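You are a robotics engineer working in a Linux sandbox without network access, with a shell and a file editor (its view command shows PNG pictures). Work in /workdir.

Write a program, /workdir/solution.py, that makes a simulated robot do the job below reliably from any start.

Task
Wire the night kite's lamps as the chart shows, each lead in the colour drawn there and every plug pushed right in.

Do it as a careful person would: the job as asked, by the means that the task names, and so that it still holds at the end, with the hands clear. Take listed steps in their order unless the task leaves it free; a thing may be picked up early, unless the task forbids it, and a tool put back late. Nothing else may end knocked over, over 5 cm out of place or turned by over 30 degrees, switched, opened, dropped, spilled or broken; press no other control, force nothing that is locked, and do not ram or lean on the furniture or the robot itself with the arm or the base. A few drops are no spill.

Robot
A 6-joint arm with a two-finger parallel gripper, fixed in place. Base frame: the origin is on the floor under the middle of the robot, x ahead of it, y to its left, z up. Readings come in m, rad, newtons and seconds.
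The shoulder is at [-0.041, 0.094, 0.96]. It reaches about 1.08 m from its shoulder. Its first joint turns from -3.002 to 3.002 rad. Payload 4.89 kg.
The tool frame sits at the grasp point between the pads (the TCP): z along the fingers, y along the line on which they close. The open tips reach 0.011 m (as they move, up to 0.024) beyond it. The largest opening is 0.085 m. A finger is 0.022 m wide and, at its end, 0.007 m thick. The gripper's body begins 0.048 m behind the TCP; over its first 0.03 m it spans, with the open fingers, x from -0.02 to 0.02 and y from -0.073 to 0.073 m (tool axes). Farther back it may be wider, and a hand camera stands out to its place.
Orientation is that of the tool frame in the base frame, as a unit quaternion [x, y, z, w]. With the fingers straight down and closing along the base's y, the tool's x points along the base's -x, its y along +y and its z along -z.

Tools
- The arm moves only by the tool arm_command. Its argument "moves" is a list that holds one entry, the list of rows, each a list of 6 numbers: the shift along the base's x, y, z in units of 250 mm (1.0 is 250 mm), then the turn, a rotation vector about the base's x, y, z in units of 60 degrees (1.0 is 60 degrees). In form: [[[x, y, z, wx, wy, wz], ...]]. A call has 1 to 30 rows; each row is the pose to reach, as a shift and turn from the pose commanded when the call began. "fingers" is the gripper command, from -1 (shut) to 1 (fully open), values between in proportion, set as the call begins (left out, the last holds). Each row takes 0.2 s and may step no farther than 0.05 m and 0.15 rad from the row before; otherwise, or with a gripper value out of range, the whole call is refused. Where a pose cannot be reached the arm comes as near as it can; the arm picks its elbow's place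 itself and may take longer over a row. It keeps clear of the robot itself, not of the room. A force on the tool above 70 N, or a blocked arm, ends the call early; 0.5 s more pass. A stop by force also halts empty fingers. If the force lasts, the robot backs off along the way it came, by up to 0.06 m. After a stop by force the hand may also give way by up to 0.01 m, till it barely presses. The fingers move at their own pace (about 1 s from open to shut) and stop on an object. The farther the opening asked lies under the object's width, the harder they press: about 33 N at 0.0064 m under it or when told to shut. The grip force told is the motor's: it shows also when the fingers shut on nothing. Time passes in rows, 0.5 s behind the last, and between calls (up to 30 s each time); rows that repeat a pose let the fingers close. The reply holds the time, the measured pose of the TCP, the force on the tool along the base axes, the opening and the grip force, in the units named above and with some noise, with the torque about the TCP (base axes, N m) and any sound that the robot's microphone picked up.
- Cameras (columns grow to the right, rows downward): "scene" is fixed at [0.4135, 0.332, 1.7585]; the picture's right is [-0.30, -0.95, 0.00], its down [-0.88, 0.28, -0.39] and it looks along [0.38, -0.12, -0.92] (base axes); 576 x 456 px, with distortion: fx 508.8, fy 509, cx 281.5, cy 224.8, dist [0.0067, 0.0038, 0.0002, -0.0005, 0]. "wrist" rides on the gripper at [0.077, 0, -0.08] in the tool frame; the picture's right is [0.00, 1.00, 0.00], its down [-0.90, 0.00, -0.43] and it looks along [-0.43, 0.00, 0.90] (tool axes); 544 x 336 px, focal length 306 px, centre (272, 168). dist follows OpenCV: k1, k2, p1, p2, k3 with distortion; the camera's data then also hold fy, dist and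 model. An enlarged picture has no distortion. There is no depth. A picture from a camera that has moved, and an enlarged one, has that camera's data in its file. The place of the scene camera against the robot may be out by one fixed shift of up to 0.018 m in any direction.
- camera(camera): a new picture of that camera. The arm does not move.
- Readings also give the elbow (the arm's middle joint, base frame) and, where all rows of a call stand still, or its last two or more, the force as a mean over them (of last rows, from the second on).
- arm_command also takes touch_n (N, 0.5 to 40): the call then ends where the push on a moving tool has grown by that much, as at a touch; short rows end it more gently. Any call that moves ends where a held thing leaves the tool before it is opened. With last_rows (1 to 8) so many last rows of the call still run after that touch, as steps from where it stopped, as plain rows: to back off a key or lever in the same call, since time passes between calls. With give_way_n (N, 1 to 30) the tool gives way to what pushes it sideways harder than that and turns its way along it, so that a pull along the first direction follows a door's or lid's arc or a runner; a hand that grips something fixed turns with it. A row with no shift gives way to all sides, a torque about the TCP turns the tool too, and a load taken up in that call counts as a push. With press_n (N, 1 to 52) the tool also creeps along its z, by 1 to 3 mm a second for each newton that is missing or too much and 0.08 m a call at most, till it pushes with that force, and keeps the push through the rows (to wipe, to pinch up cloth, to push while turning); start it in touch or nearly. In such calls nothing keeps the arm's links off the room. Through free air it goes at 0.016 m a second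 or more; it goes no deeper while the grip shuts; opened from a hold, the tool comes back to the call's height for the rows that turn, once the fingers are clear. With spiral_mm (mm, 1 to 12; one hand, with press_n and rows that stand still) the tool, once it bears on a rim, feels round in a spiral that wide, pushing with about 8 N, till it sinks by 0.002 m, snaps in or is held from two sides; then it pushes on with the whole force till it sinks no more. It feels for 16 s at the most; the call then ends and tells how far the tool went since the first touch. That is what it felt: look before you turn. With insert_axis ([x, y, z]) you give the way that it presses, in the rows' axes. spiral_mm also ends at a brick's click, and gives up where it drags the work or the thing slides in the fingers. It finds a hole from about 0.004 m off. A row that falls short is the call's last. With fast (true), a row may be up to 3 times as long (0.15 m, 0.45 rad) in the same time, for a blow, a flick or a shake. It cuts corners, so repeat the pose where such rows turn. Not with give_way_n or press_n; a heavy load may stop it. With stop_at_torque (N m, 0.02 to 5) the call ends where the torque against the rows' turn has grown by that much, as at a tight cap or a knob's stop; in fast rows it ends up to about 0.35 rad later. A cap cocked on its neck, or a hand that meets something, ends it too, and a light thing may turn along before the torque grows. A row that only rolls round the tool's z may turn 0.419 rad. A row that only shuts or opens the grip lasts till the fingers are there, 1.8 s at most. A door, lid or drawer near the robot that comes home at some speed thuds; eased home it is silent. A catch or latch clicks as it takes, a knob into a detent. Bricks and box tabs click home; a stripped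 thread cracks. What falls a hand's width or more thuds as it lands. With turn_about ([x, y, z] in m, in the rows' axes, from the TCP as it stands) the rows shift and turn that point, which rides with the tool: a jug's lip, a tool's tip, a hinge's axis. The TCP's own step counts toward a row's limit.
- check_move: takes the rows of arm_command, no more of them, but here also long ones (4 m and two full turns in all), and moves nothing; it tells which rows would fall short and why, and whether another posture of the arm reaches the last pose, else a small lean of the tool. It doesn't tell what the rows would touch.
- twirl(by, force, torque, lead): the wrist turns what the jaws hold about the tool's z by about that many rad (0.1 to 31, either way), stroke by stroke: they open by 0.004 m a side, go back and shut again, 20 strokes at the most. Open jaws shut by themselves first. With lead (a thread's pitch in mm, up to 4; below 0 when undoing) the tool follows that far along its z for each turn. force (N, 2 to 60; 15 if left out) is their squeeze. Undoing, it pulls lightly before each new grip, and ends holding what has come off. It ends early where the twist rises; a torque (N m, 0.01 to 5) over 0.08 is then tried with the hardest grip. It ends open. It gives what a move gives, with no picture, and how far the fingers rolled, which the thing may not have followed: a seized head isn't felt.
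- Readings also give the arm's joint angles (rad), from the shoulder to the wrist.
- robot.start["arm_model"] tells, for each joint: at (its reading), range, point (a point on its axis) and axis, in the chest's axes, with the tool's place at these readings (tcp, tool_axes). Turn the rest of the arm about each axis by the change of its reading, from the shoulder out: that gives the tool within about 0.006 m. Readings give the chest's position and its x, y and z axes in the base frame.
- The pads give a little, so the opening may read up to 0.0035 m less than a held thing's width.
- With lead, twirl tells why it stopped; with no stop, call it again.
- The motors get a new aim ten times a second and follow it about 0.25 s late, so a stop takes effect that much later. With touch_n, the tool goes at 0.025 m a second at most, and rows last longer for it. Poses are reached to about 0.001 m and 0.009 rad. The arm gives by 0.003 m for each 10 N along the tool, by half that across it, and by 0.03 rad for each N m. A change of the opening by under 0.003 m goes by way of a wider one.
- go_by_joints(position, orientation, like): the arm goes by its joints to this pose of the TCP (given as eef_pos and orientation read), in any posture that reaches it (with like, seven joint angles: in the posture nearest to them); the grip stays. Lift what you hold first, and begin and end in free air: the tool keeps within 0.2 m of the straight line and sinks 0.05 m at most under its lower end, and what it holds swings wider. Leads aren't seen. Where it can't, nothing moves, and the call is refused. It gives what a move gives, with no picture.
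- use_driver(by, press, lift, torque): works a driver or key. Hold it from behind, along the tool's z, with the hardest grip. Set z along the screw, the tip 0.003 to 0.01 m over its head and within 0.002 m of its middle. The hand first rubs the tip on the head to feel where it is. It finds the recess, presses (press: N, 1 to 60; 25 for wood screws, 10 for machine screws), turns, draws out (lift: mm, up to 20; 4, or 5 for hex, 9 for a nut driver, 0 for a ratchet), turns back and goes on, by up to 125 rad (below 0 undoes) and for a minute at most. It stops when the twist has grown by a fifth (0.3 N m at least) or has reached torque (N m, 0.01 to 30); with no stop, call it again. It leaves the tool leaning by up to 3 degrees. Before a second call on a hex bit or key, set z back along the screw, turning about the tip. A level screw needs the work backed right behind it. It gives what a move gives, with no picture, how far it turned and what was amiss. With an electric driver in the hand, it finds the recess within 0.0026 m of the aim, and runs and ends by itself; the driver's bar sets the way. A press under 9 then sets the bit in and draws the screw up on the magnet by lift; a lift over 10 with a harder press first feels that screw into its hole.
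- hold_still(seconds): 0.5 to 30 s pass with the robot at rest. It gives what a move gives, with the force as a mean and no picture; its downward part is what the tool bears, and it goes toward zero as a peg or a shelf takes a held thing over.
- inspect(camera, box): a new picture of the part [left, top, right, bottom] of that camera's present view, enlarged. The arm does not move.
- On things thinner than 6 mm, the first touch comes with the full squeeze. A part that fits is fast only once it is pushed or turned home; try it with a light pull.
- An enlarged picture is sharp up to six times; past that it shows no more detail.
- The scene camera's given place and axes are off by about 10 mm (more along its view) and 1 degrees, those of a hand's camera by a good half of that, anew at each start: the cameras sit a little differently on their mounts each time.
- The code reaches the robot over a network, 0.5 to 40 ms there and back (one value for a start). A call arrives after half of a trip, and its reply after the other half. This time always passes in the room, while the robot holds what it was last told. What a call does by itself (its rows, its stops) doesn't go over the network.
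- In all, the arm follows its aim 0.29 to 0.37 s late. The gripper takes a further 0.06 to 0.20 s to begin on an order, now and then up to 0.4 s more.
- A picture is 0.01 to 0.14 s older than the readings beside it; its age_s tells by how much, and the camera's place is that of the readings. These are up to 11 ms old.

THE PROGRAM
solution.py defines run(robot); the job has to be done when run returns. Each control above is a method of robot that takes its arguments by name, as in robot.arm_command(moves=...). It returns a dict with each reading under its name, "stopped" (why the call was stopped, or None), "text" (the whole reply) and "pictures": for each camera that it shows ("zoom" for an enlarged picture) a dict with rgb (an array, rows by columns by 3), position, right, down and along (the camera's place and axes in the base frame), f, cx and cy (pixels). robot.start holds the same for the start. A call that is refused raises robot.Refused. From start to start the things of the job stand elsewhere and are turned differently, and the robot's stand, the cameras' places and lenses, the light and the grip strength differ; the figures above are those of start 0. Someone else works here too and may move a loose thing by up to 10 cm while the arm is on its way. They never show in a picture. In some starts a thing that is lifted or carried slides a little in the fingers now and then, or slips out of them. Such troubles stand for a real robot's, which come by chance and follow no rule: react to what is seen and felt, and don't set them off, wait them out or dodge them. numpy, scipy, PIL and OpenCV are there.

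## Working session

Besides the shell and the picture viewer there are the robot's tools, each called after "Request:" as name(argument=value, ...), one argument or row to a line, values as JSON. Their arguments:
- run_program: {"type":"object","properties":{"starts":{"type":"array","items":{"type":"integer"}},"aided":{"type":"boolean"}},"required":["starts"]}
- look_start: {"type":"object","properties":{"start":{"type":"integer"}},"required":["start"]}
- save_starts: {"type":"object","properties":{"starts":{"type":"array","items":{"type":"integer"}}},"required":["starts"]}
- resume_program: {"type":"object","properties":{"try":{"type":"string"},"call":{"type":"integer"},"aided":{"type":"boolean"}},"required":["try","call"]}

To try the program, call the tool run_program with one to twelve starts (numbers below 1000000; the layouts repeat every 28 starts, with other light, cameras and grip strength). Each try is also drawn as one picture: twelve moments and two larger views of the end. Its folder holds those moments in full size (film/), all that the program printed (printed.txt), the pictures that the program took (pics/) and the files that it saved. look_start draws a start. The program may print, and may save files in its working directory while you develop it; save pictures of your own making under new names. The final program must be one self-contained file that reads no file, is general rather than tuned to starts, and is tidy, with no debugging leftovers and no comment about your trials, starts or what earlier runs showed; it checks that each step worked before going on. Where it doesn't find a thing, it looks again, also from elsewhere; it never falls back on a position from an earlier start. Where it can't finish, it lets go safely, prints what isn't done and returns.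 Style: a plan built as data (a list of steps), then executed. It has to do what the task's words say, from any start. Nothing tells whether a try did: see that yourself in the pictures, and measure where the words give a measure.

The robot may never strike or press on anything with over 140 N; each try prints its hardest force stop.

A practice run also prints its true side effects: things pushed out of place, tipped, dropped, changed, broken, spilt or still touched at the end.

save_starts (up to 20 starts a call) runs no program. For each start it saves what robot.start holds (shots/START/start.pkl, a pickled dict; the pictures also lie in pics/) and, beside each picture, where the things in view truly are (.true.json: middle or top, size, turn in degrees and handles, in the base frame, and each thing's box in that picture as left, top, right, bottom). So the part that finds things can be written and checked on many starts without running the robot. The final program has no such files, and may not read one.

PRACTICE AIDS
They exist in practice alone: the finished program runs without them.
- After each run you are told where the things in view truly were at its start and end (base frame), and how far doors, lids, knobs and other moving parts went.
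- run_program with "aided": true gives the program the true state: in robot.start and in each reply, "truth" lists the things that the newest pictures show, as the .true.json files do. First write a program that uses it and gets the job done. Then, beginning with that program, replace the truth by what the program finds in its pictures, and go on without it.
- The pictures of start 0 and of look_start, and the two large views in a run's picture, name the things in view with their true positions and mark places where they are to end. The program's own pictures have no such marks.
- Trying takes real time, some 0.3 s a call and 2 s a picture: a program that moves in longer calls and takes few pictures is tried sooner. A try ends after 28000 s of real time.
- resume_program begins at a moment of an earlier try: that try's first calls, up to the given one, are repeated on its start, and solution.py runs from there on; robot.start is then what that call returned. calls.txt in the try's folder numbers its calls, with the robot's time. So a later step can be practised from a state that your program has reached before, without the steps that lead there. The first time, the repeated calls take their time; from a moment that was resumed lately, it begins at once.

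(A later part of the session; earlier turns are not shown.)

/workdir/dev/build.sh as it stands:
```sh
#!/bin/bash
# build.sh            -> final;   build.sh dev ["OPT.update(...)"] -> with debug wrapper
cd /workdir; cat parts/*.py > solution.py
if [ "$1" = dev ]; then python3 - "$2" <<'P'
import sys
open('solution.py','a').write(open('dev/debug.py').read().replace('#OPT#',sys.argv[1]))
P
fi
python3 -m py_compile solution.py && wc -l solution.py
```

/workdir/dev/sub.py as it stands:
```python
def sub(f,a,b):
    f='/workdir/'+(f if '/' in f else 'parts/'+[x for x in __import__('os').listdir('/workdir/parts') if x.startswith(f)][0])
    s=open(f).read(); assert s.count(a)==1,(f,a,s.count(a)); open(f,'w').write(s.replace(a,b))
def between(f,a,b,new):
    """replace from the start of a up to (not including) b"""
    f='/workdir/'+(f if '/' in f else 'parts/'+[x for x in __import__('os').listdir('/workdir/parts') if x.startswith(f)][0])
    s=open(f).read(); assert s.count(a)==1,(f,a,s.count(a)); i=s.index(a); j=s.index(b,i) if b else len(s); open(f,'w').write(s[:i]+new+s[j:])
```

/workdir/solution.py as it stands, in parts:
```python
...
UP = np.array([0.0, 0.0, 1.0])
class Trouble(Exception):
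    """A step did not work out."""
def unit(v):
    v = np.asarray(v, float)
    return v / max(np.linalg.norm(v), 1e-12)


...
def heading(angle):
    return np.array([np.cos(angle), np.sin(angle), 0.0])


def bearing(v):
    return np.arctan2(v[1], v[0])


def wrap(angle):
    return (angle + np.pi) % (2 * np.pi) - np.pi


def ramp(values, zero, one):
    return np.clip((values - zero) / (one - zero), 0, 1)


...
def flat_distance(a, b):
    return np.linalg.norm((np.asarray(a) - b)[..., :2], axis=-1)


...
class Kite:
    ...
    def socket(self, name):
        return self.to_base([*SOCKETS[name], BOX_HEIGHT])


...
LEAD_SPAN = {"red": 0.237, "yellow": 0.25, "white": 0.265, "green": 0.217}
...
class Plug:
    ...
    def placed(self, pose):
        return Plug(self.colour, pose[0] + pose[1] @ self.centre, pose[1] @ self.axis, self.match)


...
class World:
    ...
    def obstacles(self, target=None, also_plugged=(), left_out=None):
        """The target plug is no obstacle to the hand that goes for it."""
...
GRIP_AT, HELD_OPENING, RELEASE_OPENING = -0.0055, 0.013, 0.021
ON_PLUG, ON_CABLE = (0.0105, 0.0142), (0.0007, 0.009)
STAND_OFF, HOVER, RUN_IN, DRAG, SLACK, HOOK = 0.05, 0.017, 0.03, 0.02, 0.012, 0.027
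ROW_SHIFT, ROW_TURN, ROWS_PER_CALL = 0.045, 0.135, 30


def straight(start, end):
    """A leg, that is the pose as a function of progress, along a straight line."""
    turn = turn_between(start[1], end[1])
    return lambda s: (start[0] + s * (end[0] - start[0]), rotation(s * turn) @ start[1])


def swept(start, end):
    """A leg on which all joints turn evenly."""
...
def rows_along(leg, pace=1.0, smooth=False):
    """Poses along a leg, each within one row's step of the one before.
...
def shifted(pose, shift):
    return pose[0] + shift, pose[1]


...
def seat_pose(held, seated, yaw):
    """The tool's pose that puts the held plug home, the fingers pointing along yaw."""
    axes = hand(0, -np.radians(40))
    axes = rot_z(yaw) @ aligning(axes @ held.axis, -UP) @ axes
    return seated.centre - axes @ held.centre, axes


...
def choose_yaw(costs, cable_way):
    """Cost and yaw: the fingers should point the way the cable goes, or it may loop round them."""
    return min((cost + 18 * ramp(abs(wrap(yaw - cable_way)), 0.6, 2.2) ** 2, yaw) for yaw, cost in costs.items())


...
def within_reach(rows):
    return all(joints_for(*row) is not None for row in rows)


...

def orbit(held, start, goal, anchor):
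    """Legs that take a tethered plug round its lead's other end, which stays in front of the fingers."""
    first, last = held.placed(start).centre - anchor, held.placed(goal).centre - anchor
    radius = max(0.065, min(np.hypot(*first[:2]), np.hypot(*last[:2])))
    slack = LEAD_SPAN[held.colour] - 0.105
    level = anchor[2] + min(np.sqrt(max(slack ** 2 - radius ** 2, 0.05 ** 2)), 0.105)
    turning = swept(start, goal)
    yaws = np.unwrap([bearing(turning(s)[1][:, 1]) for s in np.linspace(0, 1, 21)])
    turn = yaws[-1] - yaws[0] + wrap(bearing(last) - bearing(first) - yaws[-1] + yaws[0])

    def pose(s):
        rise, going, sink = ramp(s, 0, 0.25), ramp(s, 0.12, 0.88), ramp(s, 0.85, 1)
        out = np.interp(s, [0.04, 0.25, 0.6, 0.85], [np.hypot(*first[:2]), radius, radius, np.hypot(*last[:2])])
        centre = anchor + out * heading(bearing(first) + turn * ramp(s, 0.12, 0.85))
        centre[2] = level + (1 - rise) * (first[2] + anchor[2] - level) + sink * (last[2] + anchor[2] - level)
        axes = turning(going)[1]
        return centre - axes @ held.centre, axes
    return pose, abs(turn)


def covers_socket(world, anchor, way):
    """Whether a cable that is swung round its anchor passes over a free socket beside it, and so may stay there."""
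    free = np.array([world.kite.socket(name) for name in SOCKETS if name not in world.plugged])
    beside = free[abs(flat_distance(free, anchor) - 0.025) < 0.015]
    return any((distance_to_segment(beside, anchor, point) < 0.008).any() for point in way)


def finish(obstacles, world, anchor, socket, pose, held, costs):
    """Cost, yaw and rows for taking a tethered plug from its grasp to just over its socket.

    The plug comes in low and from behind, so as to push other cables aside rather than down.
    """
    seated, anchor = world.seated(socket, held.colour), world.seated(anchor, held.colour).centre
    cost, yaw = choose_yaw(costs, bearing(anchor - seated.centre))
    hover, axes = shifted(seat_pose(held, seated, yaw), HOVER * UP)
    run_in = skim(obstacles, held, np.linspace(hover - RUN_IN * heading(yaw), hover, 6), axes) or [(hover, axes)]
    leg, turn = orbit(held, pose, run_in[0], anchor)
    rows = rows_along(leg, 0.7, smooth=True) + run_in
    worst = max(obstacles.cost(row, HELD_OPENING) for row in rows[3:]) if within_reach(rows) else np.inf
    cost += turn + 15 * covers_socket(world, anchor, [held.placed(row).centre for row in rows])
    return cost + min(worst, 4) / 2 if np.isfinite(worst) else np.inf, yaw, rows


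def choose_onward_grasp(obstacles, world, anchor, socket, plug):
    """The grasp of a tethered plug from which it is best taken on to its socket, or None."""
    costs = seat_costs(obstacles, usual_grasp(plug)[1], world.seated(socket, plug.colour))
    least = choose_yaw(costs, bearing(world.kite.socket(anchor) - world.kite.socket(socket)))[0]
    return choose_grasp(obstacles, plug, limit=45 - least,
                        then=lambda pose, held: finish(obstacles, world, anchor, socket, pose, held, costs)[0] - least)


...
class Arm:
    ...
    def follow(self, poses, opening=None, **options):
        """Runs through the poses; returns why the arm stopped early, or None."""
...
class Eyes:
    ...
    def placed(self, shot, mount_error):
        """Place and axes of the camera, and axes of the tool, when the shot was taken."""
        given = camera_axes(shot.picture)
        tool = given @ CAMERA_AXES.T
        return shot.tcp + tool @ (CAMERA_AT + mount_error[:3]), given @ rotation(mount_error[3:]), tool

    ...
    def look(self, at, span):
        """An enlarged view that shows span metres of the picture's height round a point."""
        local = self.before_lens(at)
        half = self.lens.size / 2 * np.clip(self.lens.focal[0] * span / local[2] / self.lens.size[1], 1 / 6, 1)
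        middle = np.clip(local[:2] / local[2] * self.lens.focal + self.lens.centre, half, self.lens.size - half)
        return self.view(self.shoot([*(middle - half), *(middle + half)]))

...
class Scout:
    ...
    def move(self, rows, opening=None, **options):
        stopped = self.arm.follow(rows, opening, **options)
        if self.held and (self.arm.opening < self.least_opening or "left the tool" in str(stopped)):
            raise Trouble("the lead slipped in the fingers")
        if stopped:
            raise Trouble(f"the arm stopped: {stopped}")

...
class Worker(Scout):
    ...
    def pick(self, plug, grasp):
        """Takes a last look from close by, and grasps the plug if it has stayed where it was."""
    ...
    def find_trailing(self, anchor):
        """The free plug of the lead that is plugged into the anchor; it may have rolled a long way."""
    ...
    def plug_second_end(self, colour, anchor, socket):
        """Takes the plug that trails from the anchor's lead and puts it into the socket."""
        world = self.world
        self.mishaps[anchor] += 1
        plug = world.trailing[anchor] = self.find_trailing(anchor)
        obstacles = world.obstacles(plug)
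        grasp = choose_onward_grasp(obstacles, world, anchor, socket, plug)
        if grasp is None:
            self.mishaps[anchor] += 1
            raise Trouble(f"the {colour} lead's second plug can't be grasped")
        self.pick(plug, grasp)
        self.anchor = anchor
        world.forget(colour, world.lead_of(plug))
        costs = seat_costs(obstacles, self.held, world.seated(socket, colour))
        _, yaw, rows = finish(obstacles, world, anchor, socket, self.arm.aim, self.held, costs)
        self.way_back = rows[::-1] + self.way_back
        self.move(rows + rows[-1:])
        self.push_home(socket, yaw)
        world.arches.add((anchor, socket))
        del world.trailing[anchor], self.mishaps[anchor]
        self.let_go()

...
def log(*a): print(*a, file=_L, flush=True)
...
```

View /workdir/v/a.png

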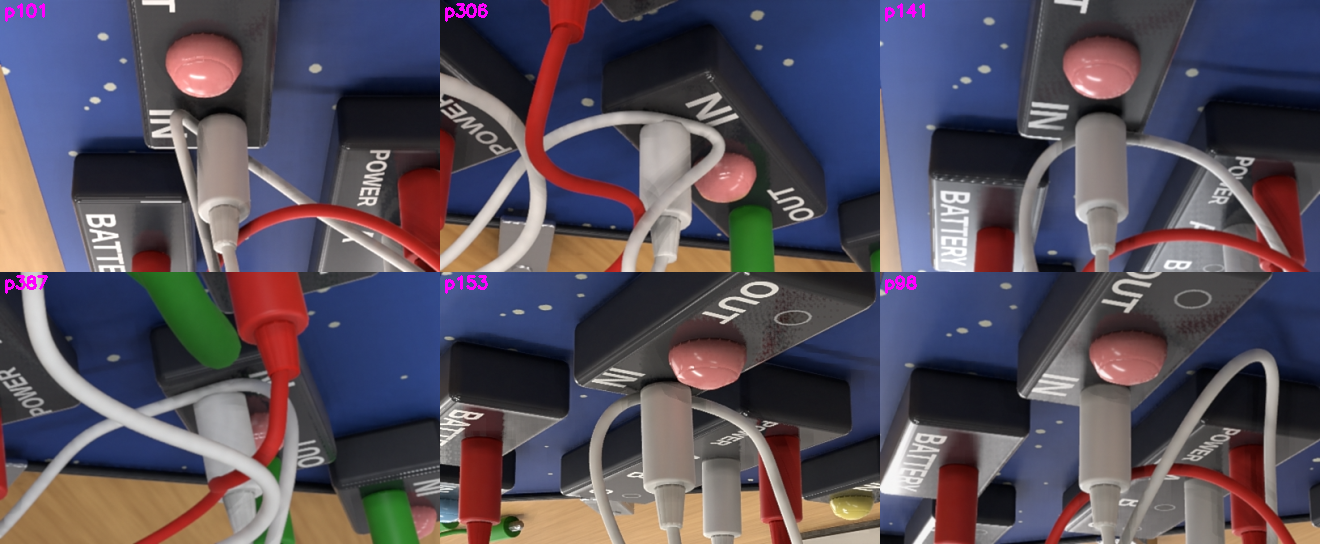

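```bash
cd /workdir; cat > /tmp/e.py <<'E'
exec(open('dev/sub.py').read())
between('45','def orbit(','def covers_socket(','''def orbit(held, start, goal, anchor):
    """A leg that takes a tethered plug up, round its lead's other end and down, and the angle of that swing.

    The other end stays in front of the fingers, and the cable nearly straight, so that it can't sag and catch.
    """
    first, last = held.placed(start).centre - anchor, held.placed(goal).centre - anchor
    turning = swept(start, goal)
    yaws = np.unwrap([bearing(turning(s)[1][:, 1]) for s in np.linspace(0, 1, 21)])
    swing = yaws[-1] - yaws[0] + wrap(bearing(last) - bearing(first) - yaws[-1] + yaws[0])
    radii = [np.hypot(*first[:2]), SWING_RADIUS, SWING_RADIUS, np.hypot(*last[:2])]

    def pose(s):
        axes, out = turning(ramp(s, 0.15, 0.8))[1], np.interp(s, [0.03, 0.3, 0.72, 0.88], radii)
        tether = LEAD_SPAN[held.colour] - 0.072 - 0.035 * max(-(axes @ held.axis)[2], 0)
        level = np.sqrt(max(tether ** 2 - out ** 2, 0.05 ** 2))
        height = np.interp(s, [0, 0.2, 0.82, 1], [first[2], level, level, last[2]])
        centre = anchor + out * heading(bearing(first) + swing * ramp(s, 0.2, 0.8)) + height * UP
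        return centre - axes @ held.centre, axes
    return pose, swing


''')
between('45','def finish(','def choose_onward_grasp(','''def finish(obstacles, world, anchor, socket, pose, held, costs):
    """Cost, yaw and rows for taking a tethered plug from its grasp to just over its socket."""
    seated, anchor = world.seated(socket, held.colour), world.seated(anchor, held.colour).centre
    cost, yaw = choose_yaw(costs, bearing(anchor - seated.centre))
    leg, swing = orbit(held, pose, shifted(seat_pose(held, seated, yaw), HOVER * UP), anchor)
    rows = rows_along(leg, 0.7, smooth=True)
    worst = max(obstacles.cost(row, HELD_OPENING) for row in rows[3:-3]) if within_reach(rows) else np.inf
    cost += abs(swing) + 15 * covers_socket(world, anchor, [held.placed(row).centre for row in rows])
    return cost + min(worst, 4) / 2 if np.isfinite(worst) else np.inf, yaw, rows


''')
sub('45','STAND_OFF, HOVER, RUN_IN, DRAG, SLACK, HOOK = 0.05, 0.017, 0.03, 0.02, 0.012, 0.027','STAND_OFF, HOVER, DRAG, SLACK, HOOK, SWING_RADIUS = 0.05, 0.017, 0.02, 0.012, 0.027, 0.065')
sub('45','ROW_SHIFT, ROW_TURN, ROWS_PER_CALL = 0.045, 0.135, 30','ROW_SHIFT, ROW_TURN, ROWS_PER_CALL = 0.045, 0.135, 30\nTUG = 4')
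sub('60','''        self.move(rows + rows[-1:])
''','''        self.move(rows + rows[-1:], touch_n=TUG)
''')
E
python3 /tmp/e.py; cat > dev/exp_swing.py <<'E'

# ======== EXPERIMENT: variants of the swing to left IN
def old_orbit(held, start, goal, anchor):
    first, last = held.placed(start).centre - anchor, held.placed(goal).centre - anchor
    radius = max(0.065, min(np.hypot(*first[:2]), np.hypot(*last[:2])))
    level = anchor[2] + min(np.sqrt(max((LEAD_SPAN[held.colour] - 0.105) ** 2 - radius ** 2, 0.05 ** 2)), 0.105)
    turning = swept(start, goal)
    yaws = np.unwrap([bearing(turning(s)[1][:, 1]) for s in np.linspace(0, 1, 21)])
    turn = yaws[-1] - yaws[0] + wrap(bearing(last) - bearing(first) - yaws[-1] + yaws[0])
    def pose(s):
        rise, going, sink = ramp(s, 0, 0.25), ramp(s, 0.12, 0.88), ramp(s, 0.85, 1)
        out = np.interp(s, [0.04, 0.25, 0.6, 0.85], [np.hypot(*first[:2]), radius, radius, np.hypot(*last[:2])])
        centre = anchor + out * heading(bearing(first) + turn * ramp(s, 0.12, 0.85))
        centre[2] = level + (1 - rise) * (first[2] + anchor[2] - level) + sink * (last[2] + anchor[2] - level)
        axes = turning(going)[1]
        return centre - axes @ held.centre, axes
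    return pose, turn
_sc = seat_costs; REDYAW = [0]
def seat_costs(ob, held, seated):
    c = _sc(ob, held, seated)
    if flat_distance(seated.centre, ob.kite.socket("BATTERY")) < .01 and REDYAW[0]: c = {y: v + 30 * (abs(np.degrees(y) - REDYAW[0]) > 5) * .3 for y, v in c.items()}
    return c
_pse = Worker.plug_second_end
def _exp(W, colour, anchor, socket):
    if colour == "red":
        REDYAW[0] = 80 * (int(os.getcwd().rstrip("/")[-1]) % 2 if os.getcwd().rstrip("/")[-1].isdigit() and "start" in os.getcwd() else int(round(W.world.kite.origin[1] / .05 + .4)) % 2)
        return _pse(W, colour, anchor, socket)
    world = W.world; W.mishaps[anchor] += 1
    plug = world.trailing[anchor] = W.find_trailing(anchor); ob = world.obstacles(plug)
    grasp = choose_onward_grasp(ob, world, anchor, socket, plug)
    if grasp is None: W.mishaps[anchor] += 1; raise Trouble("no grasp")
    W.pick(plug, grasp); W.anchor = anchor; start = shifted(W.arm.aim, 0.003 * UP); W.arm.follow([start]); a = world.seated(anchor, colour).centre
    for name, fn, yaw, front in [("hi-80", orbit, -80, 0), ("hi-60", orbit, -60, 0), ("hi10", orbit, 10, 0), ("hi-80back", orbit, -80, .02), ("old-80", old_orbit, -80, 0), ("old10", old_orbit, 10, 0)]:
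        goal = shifted(seat_pose(W.held, world.seated(socket, colour), np.radians(yaw)), HOVER * UP)
        gate = shifted(goal, front * unit((a - world.seated(socket, colour).centre)))
        rows = rows_along(fn(W.held, start, gate, a)[0], 0.7, smooth=True) + (rows_along(straight(gate, goal), .1) if front else [])
        if not within_reach(rows): log("skip", name); continue
        t = W.robot.t; st = W.arm.follow(rows + rows[-1:], touch_n=TUG); log("variant", name, st, W.robot.t - t, W.arm.reading["contact_force"])
        if st: raise GiveUp
        W.arm.follow([shifted(goal, -0.004 * UP)] * 2)
        v = W.eyes.look(world.kite.socket(socket) + 0.015 * UP, 0.085); cv2.imwrite(f"var_{name}.jpg", v.rgb[..., ::-1])
        st = W.arm.follow(rows[::-1] + [start], touch_n=TUG)
        if st: log("back", st); raise GiveUp
    raise GiveUp
Worker.plug_second_end = _exp
E
dev/build.sh dev "OPT.update(grips=False)"; cat dev/exp_swing.py >> solution.py; python3 -c "import solution"; OMP_NUM_THREADS=1 python3 dev/second.py 024 2>&1 | sed 's/ lift[-0-9]*//g' | cut -c1-420
```

```text
2000 solution.py
C | 38 c10 y90>100 t-64 far155 27s | 39 c10 y67>100 t-55 far156 31s | 41 c10 y118>100 t-64 far154 25s | 42 c18 y148>100 t-206 far153 24s | 46 c16 y17>100 t-28 far155 18s | 47 c10 y85>90 t-64 far155 16s | 48 c10 y90>100 t-63 far155 23s | 50 c18 y95>90 t-47 far155 7s | 51 c10 y75>100 t-63 far156 20s | 54 c10 y76>90 t-57 far156 11s | 55 c10 y66>100 t-57 far157 11s
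BATTERY | 38 c4 y-130>0 t182 far145 7s | 39 c4 y-62>0 t124 far142 6s | 41 c5 y-125>0 t149 far140 9s | 42 c4 y-107>0 t161 far146 7s | 46 c3 y-97>0 t159 far139 9s | 47 c3 y-68>0 t123 far144 4s | 48 c5 y-61>0 t116 far144 2s | 49 c5 y-115>0 t128 far140 5s | 50 c5 y-104>0 t131 far146 6s | 51 c3 y-73>0 t130 far144 4s | 54 c5 y-111>0 t170 far146 9s | 55 c3 y-78>0 t130 far144 4s
left IN | 38 c5 y-115>-80 t96 far169 8s | 39 c7 y-135>-70 t99 far169 6s | 41 c4 y-73>-80 t61 far170 4s | 42 c6 y-148>-80 t101 far165 8s | 46 c6 y-139>-70 t83 far170 3s | 47 c20 y85>-80 t-166 far172 46s | 48 c3 y-107>-80 t90 far169 4s | 49 c8 y-133>-70 t99 far169 12s | 50 c4 y-119>-80 t86 far164 6s | 51 c8 y-134>-70 t100 far169 13s | 54 c6 y-137>-70 t105 far170 7s | 55 c8 y-131>-70 t79 far169 5s
left tip IN | 38 c21 y-72>-80 t80 far123 5s | 39 c5 y-96>-70 t78 far115 8s | 41 c5 y-99>-70 t76 far115 10s | 42 c7 y-90>-80 t86 far121 9s | 46 c5 y-108>-70 t88 far115 12s | 47 c5 y-95>-70 t74 far115 10s | 48 c7 y-70>-80 t69 far122 5s | 50 c8 y-71>-80 t71 far122 8s | 51 c5 y-93>-70 t80 far115 4s | 54 c5 y-100>-70 t81 far116 9s | 55 c8 y-90>-80 t88 far121 5s
right IN | 38 c8 y-134>70 t186 far175 13s | 39 c9 y-127>70 t182 far176 12s | 41 c5 y-115>70 t181 far175 13s | 42 c5 y-116>80 t179 far171 19s | 46 c12 y-152>70 t206 far175 20s | 47 c15 y-39>70 t127 far172 6s | 48 c5 y-103>70 t174 far174 13s | 50 c5 y-109>70 t171 far173 15s | 51 c25 y168>70 t-149 far170 21s | 54 c9 y-134>70 t189 far174 11s | 55 c9 y-108>70 t167 far176 7s
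right tip IN | 38 c5 y105>70 t-89 far115 12s | 39 c5 y116>70 t-97 far115 14s | 41 c13 y119>80 t-94 far121 9s | 42 c5 y108>70 t-87 far115 13s | 46 c5 y114>70 t-96 far115 12s | 47 c8 y154>70 t-101 far117 20s | 48 c5 y113>70 t-92 far116 12s | 50 c5 y112>70 t-92 far115 12s | 51 c5 y115>70 t-92 far115 3s | 54 c5 y103>70 t-80 far115 5s | 55 c5 y105>70 t-87 far115 7s
```

Request:
run_program(
  starts=[67,74,70,83,72,79],
  aided=true,
)

```text
start 67: the program ran to its end; ended at 481 s after 131 calls; force stops 0; side effects: night white lead b is still touched; picture: runs/025_start67/film.png
truly, at the start (base frame, m): red lead middle [0.764, -0.126, 0.742]; red plug middle [0.767, -0.054, 0.746], turned 120.0 degrees; red plug middle [0.807, -0.068, 0.746], turned 70.0 degrees; yellow lead middle [0.568, 0.624, 0.742]; yellow plug middle [0.519, 0.565, 0.746], turned -8.0 degrees; yellow plug middle [0.558, 0.549, 0.746], turned 138.0 degrees; white lead middle [0.621, -0.076, 0.742]; white plug middle [0.574, -0.016, 0.746], turned -161.0 degrees; white plug middle [0.611, 0.005, 0.746], turned 48.0 degrees; white lead middle [0.685, 0.496, 0.742]; white plug middle [0.685, 0.418, 0.746], turned 52.0 degrees; white plug middle [0.725, 0.428, 0.746], turned -180.0 degrees; green lead middle [0.695, -0.177, 0.742]; green plug middle [0.652, -0.127, 0.746], turned -165.0 degrees; green plug middle [0.69, -0.111, 0.746], turned 45.0 degrees; green lead middle [0.724, 0.622, 0.742]
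truly, at the end (base frame, m): yellow lead middle [0.568, 0.624, 0.742]; yellow plug middle [0.519, 0.565, 0.746], turned -8.0 degrees; yellow plug middle [0.558, 0.549, 0.746], turned 138.0 degrees; white lead middle [0.621, -0.076, 0.742]; white plug middle [0.574, -0.016, 0.746], turned -161.0 degrees; white plug middle [0.611, 0.005, 0.746], turned 48.0 degrees; white lead middle [0.673, 0.316, 0.77]; white plug middle [0.77, 0.372, 0.75], turned 122.0 degrees; green lead middle [0.694, -0.178, 0.742]; green plug middle [0.652, -0.127, 0.747], turned -164.0 degrees; green plug middle [0.69, -0.111, 0.746], turned 46.0 degrees; green lead middle [0.724, 0.622, 0.742]; green plug middle [0.668, 0.586, 0.746], turned -18.0 degrees; green plug middle [0.7, 0.56, 0.746], turned 121.0 degrees; wiring chart middle [0.973, 0.192, 0.873], turned -97.0 degrees
gave up

start 74: the program ran to its end; ended at 487 s after 130 calls; force stops 0; side effects: night white lead a is still touched; picture: runs/025_start74/film.png
truly, at the start (base frame, m): red lead middle [0.713, -0.041, 0.742]; red plug middle [0.697, 0.029, 0.746], turned 136.0 degrees; red plug middle [0.739, 0.026, 0.746], turned 86.0 degrees; yellow lead middle [0.614, 0.521, 0.742]; yellow plug middle [0.618, 0.451, 0.746], turned 15.0 degrees; yellow plug middle [0.66, 0.457, 0.746], turned 83.0 degrees; white lead middle [0.488, -0.13, 0.742]; white plug middle [0.479, -0.052, 0.746], turned 156.0 degrees; white plug middle [0.52, -0.058, 0.746], turned 32.0 degrees; white lead middle [0.824, 0.597, 0.742]; white plug middle [0.805, 0.52, 0.746], turned 41.0 degrees; white plug middle [0.847, 0.521, 0.746], turned 166.0 degrees; green lead middle [0.609, -0.064, 0.742]; green plug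 middle [0.604, 0.003, 0.746], turned 146.0 degrees; green plug middle [0.645, -0.008, 0.746], turned 10.0 degrees; green lead middle [0.671, 0.612, 0.742]
truly, at the end (base frame, m): red lead middle [0.599, 0.277, 0.817]; red plug middle [0.631, 0.278, 0.776], turned 26.0 degrees; red plug middle [0.551, 0.23, 0.775], turned -38.0 degrees; yellow lead middle [0.614, 0.521, 0.742]; yellow plug middle [0.618, 0.451, 0.746], turned 15.0 degrees; yellow plug middle [0.66, 0.457, 0.746], turned 83.0 degrees; white lead middle [0.69, 0.304, 0.766]; white plug middle [0.793, 0.358, 0.749], turned -43.0 degrees; white plug middle [0.631, 0.246, 0.775], turned 70.0 degrees; white lead middle [0.824, 0.597, 0.742]; white plug middle [0.805, 0.52, 0.746], turned 41.0 degrees; white plug middle [0.847, 0.521, 0.746], turned 166.0 degrees; green lead middle [0.609, -0.064, 0.742]; green plug middle [0.645, -0.008, 0.746], turned 10.0 degrees; green lead middle [0.671, 0.612, 0.742]; green plug middle [0.618, 0.571, 0.746], turned -17.0 degrees
gave up

start 70: the program ran to its end; ended at 472 s after 129 calls; force stops 0; side effects: night white lead a is still touched; picture: runs/025_start70/film.png
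truly, at the start (base frame, m): red lead middle [0.79, -0.112, 0.742]; red plug middle [0.764, -0.045, 0.746], turned 144.0 degrees; red plug middle [0.806, -0.042, 0.746], turned 95.0 degrees; yellow lead middle [0.786, 0.448, 0.743]; yellow plug middle [0.79, 0.396, 0.746], turned 168.0 degrees; yellow plug middle [0.831, 0.389, 0.746], turned 168.0 degrees; white lead middle [0.731, -0.212, 0.742]; white plug middle [0.669, -0.164, 0.746], turned -159.0 degrees; white plug middle [0.702, -0.139, 0.746], turned 77.0 degrees; white lead middle [0.873, 0.592, 0.742]; white plug middle [0.856, 0.515, 0.746], turned 42.0 degrees; white plug middle [0.898, 0.517, 0.746], turned 167.0 degrees; green lead middle [0.911, -0.126, 0.742]; green plug middle [0.892, -0.062, 0.746], turned 159.0 degrees; green plug middle [0.934, -0.063, 0.746], turned 23.0 degrees; green lead middle [0.783, 0.554, 0.742]
truly, at the end (base frame, m): yellow lead middle [0.786, 0.448, 0.743]; yellow plug middle [0.79, 0.396, 0.746], turned 168.0 degrees; yellow plug middle [0.831, 0.389, 0.746], turned 168.0 degrees; white lead middle [0.833, 0.262, 0.769]; white plug middle [0.932, 0.326, 0.749], turned -47.0 degrees; white lead middle [0.873, 0.592, 0.742]; white plug middle [0.856, 0.515, 0.746], turned 42.0 degrees; white plug middle [0.898, 0.517, 0.746], turned 167.0 degrees; green lead middle [0.911, -0.126, 0.742]; green plug middle [0.892, -0.062, 0.746], turned 159.0 degrees; green plug middle [0.934, -0.063, 0.746], turned 23.0 degrees; green lead middle [0.783, 0.554, 0.742]; green plug middle [0.765, 0.49, 0.746], turned 157.0 degrees; green plug middle [0.807, 0.492, 0.746], turned 154.0 degrees; wiring chart middle [1.065, 0.221, 0.873], turned -96.0 degrees
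gave up

start 83: the program ran to its end; ended at 476 s after 128 calls; force stops 0; side effects: night white lead a is still touched; picture: runs/025_start83/film.png
truly, at the start (base frame, m): red lead middle [0.703, -0.083, 0.742]; red plug middle [0.679, -0.014, 0.746], turned 160.0 degrees; red plug middle [0.72, -0.016, 0.746], turned 33.0 degrees; yellow lead middle [0.498, 0.638, 0.742]; yellow plug middle [0.527, 0.567, 0.746], turned 53.0 degrees; yellow plug middle [0.56, 0.593, 0.746], turned -161.0 degrees; white lead middle [0.57, -0.095, 0.742]; white plug middle [0.551, -0.018, 0.746], turned 163.0 degrees; white plug middle [0.593, -0.019, 0.746], turned 39.0 degrees; white lead middle [0.86, 0.577, 0.742]; white plug middle [0.798, 0.529, 0.746], turned 3.0 degrees; white plug middle [0.831, 0.504, 0.746], turned 128.0 degrees; green lead middle [0.643, -0.155, 0.742]; green plug middle [0.635, -0.089, 0.746], turned 150.0 degrees; green plug middle [0.676, -0.097, 0.746], turned -4.0 degrees; green lead middle [0.611, 0.6, 0.742]
truly, at the end (base frame, m): red lead middle [0.587, 0.279, 0.821]; red plug middle [0.551, 0.231, 0.776], turned 79.0 degrees; yellow lead middle [0.498, 0.638, 0.742]; yellow plug middle [0.527, 0.567, 0.746], turned 53.0 degrees; yellow plug middle [0.56, 0.593, 0.746], turned -161.0 degrees; white lead middle [0.673, 0.323, 0.772]; white plug middle [0.746, 0.415, 0.75], turned -23.0 degrees; white lead middle [0.86, 0.577, 0.742]; white plug middle [0.798, 0.529, 0.746], turned 3.0 degrees; white plug middle [0.831, 0.504, 0.746], turned 128.0 degrees; green lead middle [0.65, -0.158, 0.742]; green plug middle [0.636, -0.091, 0.747], turned 139.0 degrees; green plug middle [0.676, -0.097, 0.747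], turned 37.0 degrees; green lead middle [0.611, 0.6, 0.742]; green plug middle [0.618, 0.534, 0.746], turned 45.0 degrees; green plug middle [0.656, 0.551, 0.746], turned -174.0 degrees
gave up

start 72: the program ran to its end; ended at 470 s after 126 calls; force stops 0; side effects: night white lead a is still touched; picture: runs/025_start72/film.png
truly, at the start (base frame, m): red lead middle [0.862, 0.035, 0.742]; red plug middle [0.808, 0.083, 0.746], turned 172.0 degrees; red plug middle [0.844, 0.105, 0.746], turned 122.0 degrees; yellow lead middle [0.667, 0.574, 0.742]; yellow plug middle [0.621, 0.514, 0.746], turned -6.0 degrees; yellow plug middle [0.66, 0.497, 0.746], turned 140.0 degrees; white lead middle [0.629, -0.134, 0.742]; white plug middle [0.568, -0.084, 0.746], turned -164.0 degrees; white plug middle [0.603, -0.06, 0.747], turned -96.0 degrees; white lead middle [0.804, 0.677, 0.742]; white plug middle [0.788, 0.6, 0.746], turned 43.0 degrees; white plug middle [0.83, 0.602, 0.746], turned 168.0 degrees; green lead middle [0.609, -0.051, 0.742]; green plug middle [0.606, 0.016, 0.746], turned 134.0 degrees; green plug middle [0.646, 0.005, 0.746], turned 34.0 degrees; green lead middle [0.726, 0.587, 0.742]
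truly, at the end (base frame, m): red lead middle [0.649, 0.326, 0.818]; red plug middle [0.681, 0.328, 0.775], turned 20.0 degrees; red plug middle [0.601, 0.28, 0.775], turned -36.0 degrees; yellow lead middle [0.667, 0.574, 0.742]; yellow plug middle [0.621, 0.514, 0.746], turned -6.0 degrees; yellow plug middle [0.66, 0.497, 0.746], turned 140.0 degrees; white lead middle [0.727, 0.368, 0.767]; white plug middle [0.808, 0.454, 0.749], turned -23.0 degrees; white plug middle [0.681, 0.296, 0.775], turned 70.0 degrees; white lead middle [0.804, 0.677, 0.742]; white plug middle [0.788, 0.6, 0.746], turned 43.0 degrees; white plug middle [0.83, 0.602, 0.746], turned 168.0 degrees; green plug middle [0.606, 0.016, 0.747], turned 142.0 degrees; green lead middle [0.726, 0.587, 0.742]; green plug middle [0.709, 0.524, 0.746], turned 117.0 degrees; green plug middle [0.746, 0.523, 0.746], turned 29.0 degrees
gave up

start 79: the program ran to its end; ended at 381 s after 148 calls; force stops 0; side effects: night white lead a is still touched; picture: runs/025_start79/film.png
truly, at the start (base frame, m): red lead middle [0.715, -0.006, 0.742]; red plug middle [0.69, 0.062, 0.746], turned 143.0 degrees; red plug middle [0.732, 0.064, 0.746], turned 93.0 degrees; yellow lead middle [0.561, 0.628, 0.742]; yellow plug middle [0.506, 0.574, 0.746], turned -15.0 degrees; yellow plug middle [0.543, 0.554, 0.746], turned 131.0 degrees; white lead middle [0.505, -0.08, 0.742]; white plug middle [0.48, -0.005, 0.746], turned 168.0 degrees; white plug middle [0.522, -0.003, 0.746], turned 44.0 degrees; white lead middle [0.78, 0.617, 0.742]; white plug middle [0.749, 0.545, 0.747], turned -78.0 degrees; white plug middle [0.79, 0.538, 0.746], turned 153.0 degrees; green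 lead middle [0.637, 0.001, 0.742]; green plug middle [0.593, 0.051, 0.746], turned -176.0 degrees; green plug middle [0.631, 0.068, 0.746], turned 48.0 degrees; green lead middle [0.752, 0.536, 0.742]
truly, at the end (base frame, m): red lead middle [0.593, 0.324, 0.833]; red plug middle [0.631, 0.328, 0.775], turned 48.0 degrees; red plug middle [0.551, 0.28, 0.775], turned 52.0 degrees; yellow lead middle [0.561, 0.628, 0.742]; yellow plug middle [0.506, 0.574, 0.746], turned -15.0 degrees; yellow plug middle [0.543, 0.554, 0.746], turned 131.0 degrees; white lead middle [0.691, 0.268, 0.783]; white plug middle [0.691, 0.163, 0.751], turned 82.0 degrees; white plug middle [0.631, 0.296, 0.775], turned 69.0 degrees; white lead middle [0.78, 0.617, 0.742]; white plug middle [0.749, 0.545, 0.747], turned -78.0 degrees; white plug middle [0.79, 0.538, 0.746], turned 153.0 degrees; green lead middle [0.637, 0.001, 0.742]; green plug middle [0.593, 0.051, 0.746], turned -176.0 degrees; green plug middle [0.631, 0.068, 0.746], turned 48.0 degrees; green lead middle [0.752, 0.536, 0.742]
Trouble with the white lead from A to left IN: the white plug is not where it was expected
Trouble with the white lead from A to left IN: the grasp missed: the fingers shut to 15.2 mm
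gave up
```

```bash
cd /workdir && ls runs | grep 025 && for d in runs/025_*; do echo == $d; grep -i variant $d/log.txt | cut -c1-220; ls $d | tr '\n' ' '; echo; done; cat dev/exp_swing.py
```

```text
025_start67
025_start70
025_start72
025_start74
025_start79
025_start83
== runs/025_start67
variant hi-80 None 22.400000000000006 [-0.1, 0.2, -0.1]
variant hi-60 None 22.700000000000017 [-0.1, 0.2, 0.3]
variant hi10 None 25.899999999999977 [0.1, -0.9, -0.1]
variant hi-80back None 23.900000000000034 [0.3, -0.5, -0.3]
variant old-80 None 17.899999999999977 [1.0, -0.2, -0.2]
variant old10 None 21.400000000000034 [-0.4, 1.0, 0.3]
calls.txt film film.png log.txt pics printed.txt shots.pk snap_040_letgo.jpg snap_056_letgo.jpg snap_079_letgo.jpg snap_131_end.jpg solution.py state_017_wire.pk state_057_wire.pk var_hi-60.jpg var_hi-80.jpg var_hi-80back.jpg var_hi10.jpg var_old-80.jpg var_old10.jpg 
== runs/025_start70
variant hi-80 None 22.099999999999994 [0.1, -0.6, 0.0]
variant hi-60 None 22.799999999999983 [-0.4, -0.9, 0.4]
variant hi10 None 26.100000000000023 [0.7, 0.3, 0.4]
variant hi-80back None 23.700000000000045 [-0.3, -0.7, 0.0]
variant old-80 None 18.19999999999999 [-0.2, -0.8, 0.5]
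variant old10 None 21.599999999999966 [0.4, -0.5, -0.2]
calls.txt film film.png log.txt pics printed.txt shots.pk snap_039_letgo.jpg snap_054_letgo.jpg snap_077_letgo.jpg snap_129_end.jpg solution.py state_017_wire.pk state_055_wire.pk var_hi-60.jpg var_hi-80.jpg var_hi-80back.jpg var_hi10.jpg var_old-80.jpg var_old10.jpg 
== runs/025_start72
variant hi-80 None 21.799999999999983 [0.5, 0.0, 0.4]
variant hi-60 None 22.099999999999994 [-0.6, 0.6, 0.0]
variant hi10 None 25.30000000000001 [0.3, -0.2, 0.2]
variant hi-80back None 22.69999999999999 [0.0, 1.1, -0.1]
variant old-80 None 17.599999999999966 [-0.3, -0.8, 0.0]
variant old10 None 19.30000000000001 [0.2, 0.4, -0.6]
calls.txt film film.png log.txt pics printed.txt shots.pk snap_038_letgo.jpg snap_054_letgo.jpg snap_077_letgo.jpg snap_126_end.jpg solution.py state_017_wire.pk state_055_wire.pk var_hi-60.jpg var_hi-80.jpg var_hi-80back.jpg var_hi10.jpg var_old-80.jpg var_old10.jpg 
== runs/025_start74
variant hi-80 None 22.30000000000001 [0.7, 0.3, -0.3]
variant hi-60 None 22.80000000000001 [-0.5, 0.0, 0.2]
variant hi10 None 25.80000000000001 [0.6, -0.3, -0.2]
variant hi-80back None 23.899999999999977 [-0.8, 0.9, -0.1]
variant old-80 None 18.19999999999999 [-1.0, 1.1, -0.4]
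variant old10 None 21.30000000000001 [0.0, 1.0, 0.6]
calls.txt film film.png log.txt pics printed.txt shots.pk snap_039_letgo.jpg snap_055_letgo.jpg snap_078_letgo.jpg snap_130_end.jpg solution.py state_017_wire.pk state_056_wire.pk var_hi-60.jpg var_hi-80.jpg var_hi-80back.jpg var_hi10.jpg var_old-80.jpg var_old10.jpg 
== runs/025_start79
variant hi-80 None 26.100000000000023 [-0.6, 0.3, -0.1]
calls.txt film film.png log.txt pics printed.txt shots.pk snap_039_letgo.jpg snap_056_letgo.jpg snap_079_letgo.jpg snap_088_trouble.jpg snap_103_trouble.jpg snap_106_letgo.jpg snap_121_trouble.jpg snap_124_letgo.jpg snap_148_end.jpg solution.py state_017_wire.pk state_057_wire.pk state_087_trouble.pk state_102_trouble.pk state_106_wire.pk state_120_trouble.pk state_124_wire.pk var_hi-80.jpg 
== runs/025_start83
variant hi-80 None 21.900000000000006 [0.1, 0.3, -0.2]
variant hi-60 None 22.0 [-1.0, 0.3, -0.5]
variant hi10 None 25.100000000000023 [-0.3, 0.0, 0.0]
variant hi-80back None 22.80000000000001 [0.1, 0.1, 0.6]
variant old-80 None 17.69999999999999 [1.0, -0.1, -0.4]
variant old10 None 19.400000000000034 [0.7, -0.2, 0.5]
calls.txt film film.png log.txt pics printed.txt shots.pk snap_039_letgo.jpg snap_056_letgo.jpg snap_079_letgo.jpg snap_128_end.jpg solution.py state_017_wire.pk state_057_wire.pk var_hi-60.jpg var_hi-80.jpg var_hi-80back.jpg var_hi10.jpg var_old-80.jpg var_old10.jpg 

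# ======== EXPERIMENT: variants of the swing to left IN
def old_orbit(held, start, goal, anchor):
    first, last = held.placed(start).centre - anchor, held.placed(goal).centre - anchor
    radius = max(0.065, min(np.hypot(*first[:2]), np.hypot(*last[:2])))
    level = anchor[2] + min(np.sqrt(max((LEAD_SPAN[held.colour] - 0.105) ** 2 - radius ** 2, 0.05 ** 2)), 0.105)
    turning = swept(start, goal)
    yaws = np.unwrap([bearing(turning(s)[1][:, 1]) for s in np.linspace(0, 1, 21)])
    turn = yaws[-1] - yaws[0] + wrap(bearing(last) - bearing(first) - yaws[-1] + yaws[0])
    def pose(s):
        rise, going, sink = ramp(s, 0, 0.25), ramp(s, 0.12, 0.88), ramp(s, 0.85, 1)
        out = np.interp(s, [0.04, 0.25, 0.6, 0.85], [np.hypot(*first[:2]), radius, radius, np.hypot(*last[:2])])
        centre = anchor + out * heading(bearing(first) + turn * ramp(s, 0.12, 0.85))
        centre[2] = level + (1 - rise) * (first[2] + anchor[2] - level) + sink * (last[2] + anchor[2] - level)
        axes = turning(going)[1]
        return centre - axes @ held.centre, axes
    return pose, turn
_sc = seat_costs; REDYAW = [0]
def seat_costs(ob, held, seated):
    c = _sc(ob, held, seated)
    if flat_distance(seated.centre, ob.kite.socket("BATTERY")) < .01 and REDYAW[0]: c = {y: v + 30 * (abs(np.degrees(y) - REDYAW[0]) > 5) * .3 for y, v in c.items()}
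    return c
_pse = Worker.plug_second_end
def _exp(W, colour, anchor, socket):
    if colour == "red":
        REDYAW[0] = 80 * (int(os.getcwd().rstrip("/")[-1]) % 2 if os.getcwd().rstrip("/")[-1].isdigit() and "start" in os.getcwd() else int(round(W.world.kite.origin[1] / .05 + .4)) % 2)
        return _pse(W, colour, anchor, socket)
    world = W.world; W.mishaps[anchor] += 1
    plug = world.trailing[anchor] = W.find_trailing(anchor); ob = world.obstacles(plug)
    grasp = choose_onward_grasp(ob, world, anchor, socket, plug)
    if grasp is None: W.mishaps[anchor] += 1; raise Trouble("no grasp")
    W.pick(plug, grasp); W.anchor = anchor; start = shifted(W.arm.aim, 0.003 * UP); W.arm.follow([start]); a = world.seated(anchor, colour).centre
    for name, fn, yaw, front in [("hi-80", orbit, -80, 0), ("hi-60", orbit, -60, 0), ("hi10", orbit, 10, 0), ("hi-80back", orbit, -80, .02), ("old-80", old_orbit, -80, 0), ("old10", old_orbit, 10, 0)]:
        goal = shifted(seat_pose(W.held, world.seated(socket, colour), np.radians(yaw)), HOVER * UP)
        gate = shifted(goal, front * unit((a - world.seated(socket, colour).centre)))
        rows = rows_along(fn(W.held, start, gate, a)[0], 0.7, smooth=True) + (rows_along(straight(gate, goal), .1) if front else [])
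        if not within_reach(rows): log("skip", name); continue
        t = W.robot.t; st = W.arm.follow(rows + rows[-1:], touch_n=TUG); log("variant", name, st, W.robot.t - t, W.arm.reading["contact_force"])
        if st: raise GiveUp
        W.arm.follow([shifted(goal, -0.004 * UP)] * 2)
        v = W.eyes.look(world.kite.socket(socket) + 0.015 * UP, 0.085); cv2.imwrite(f"var_{name}.jpg", v.rgb[..., ::-1])
        st = W.arm.follow(rows[::-1] + [start], touch_n=TUG)
        if st: log("back", st); raise GiveUp
    raise GiveUp
Worker.plug_second_end = _exp
```

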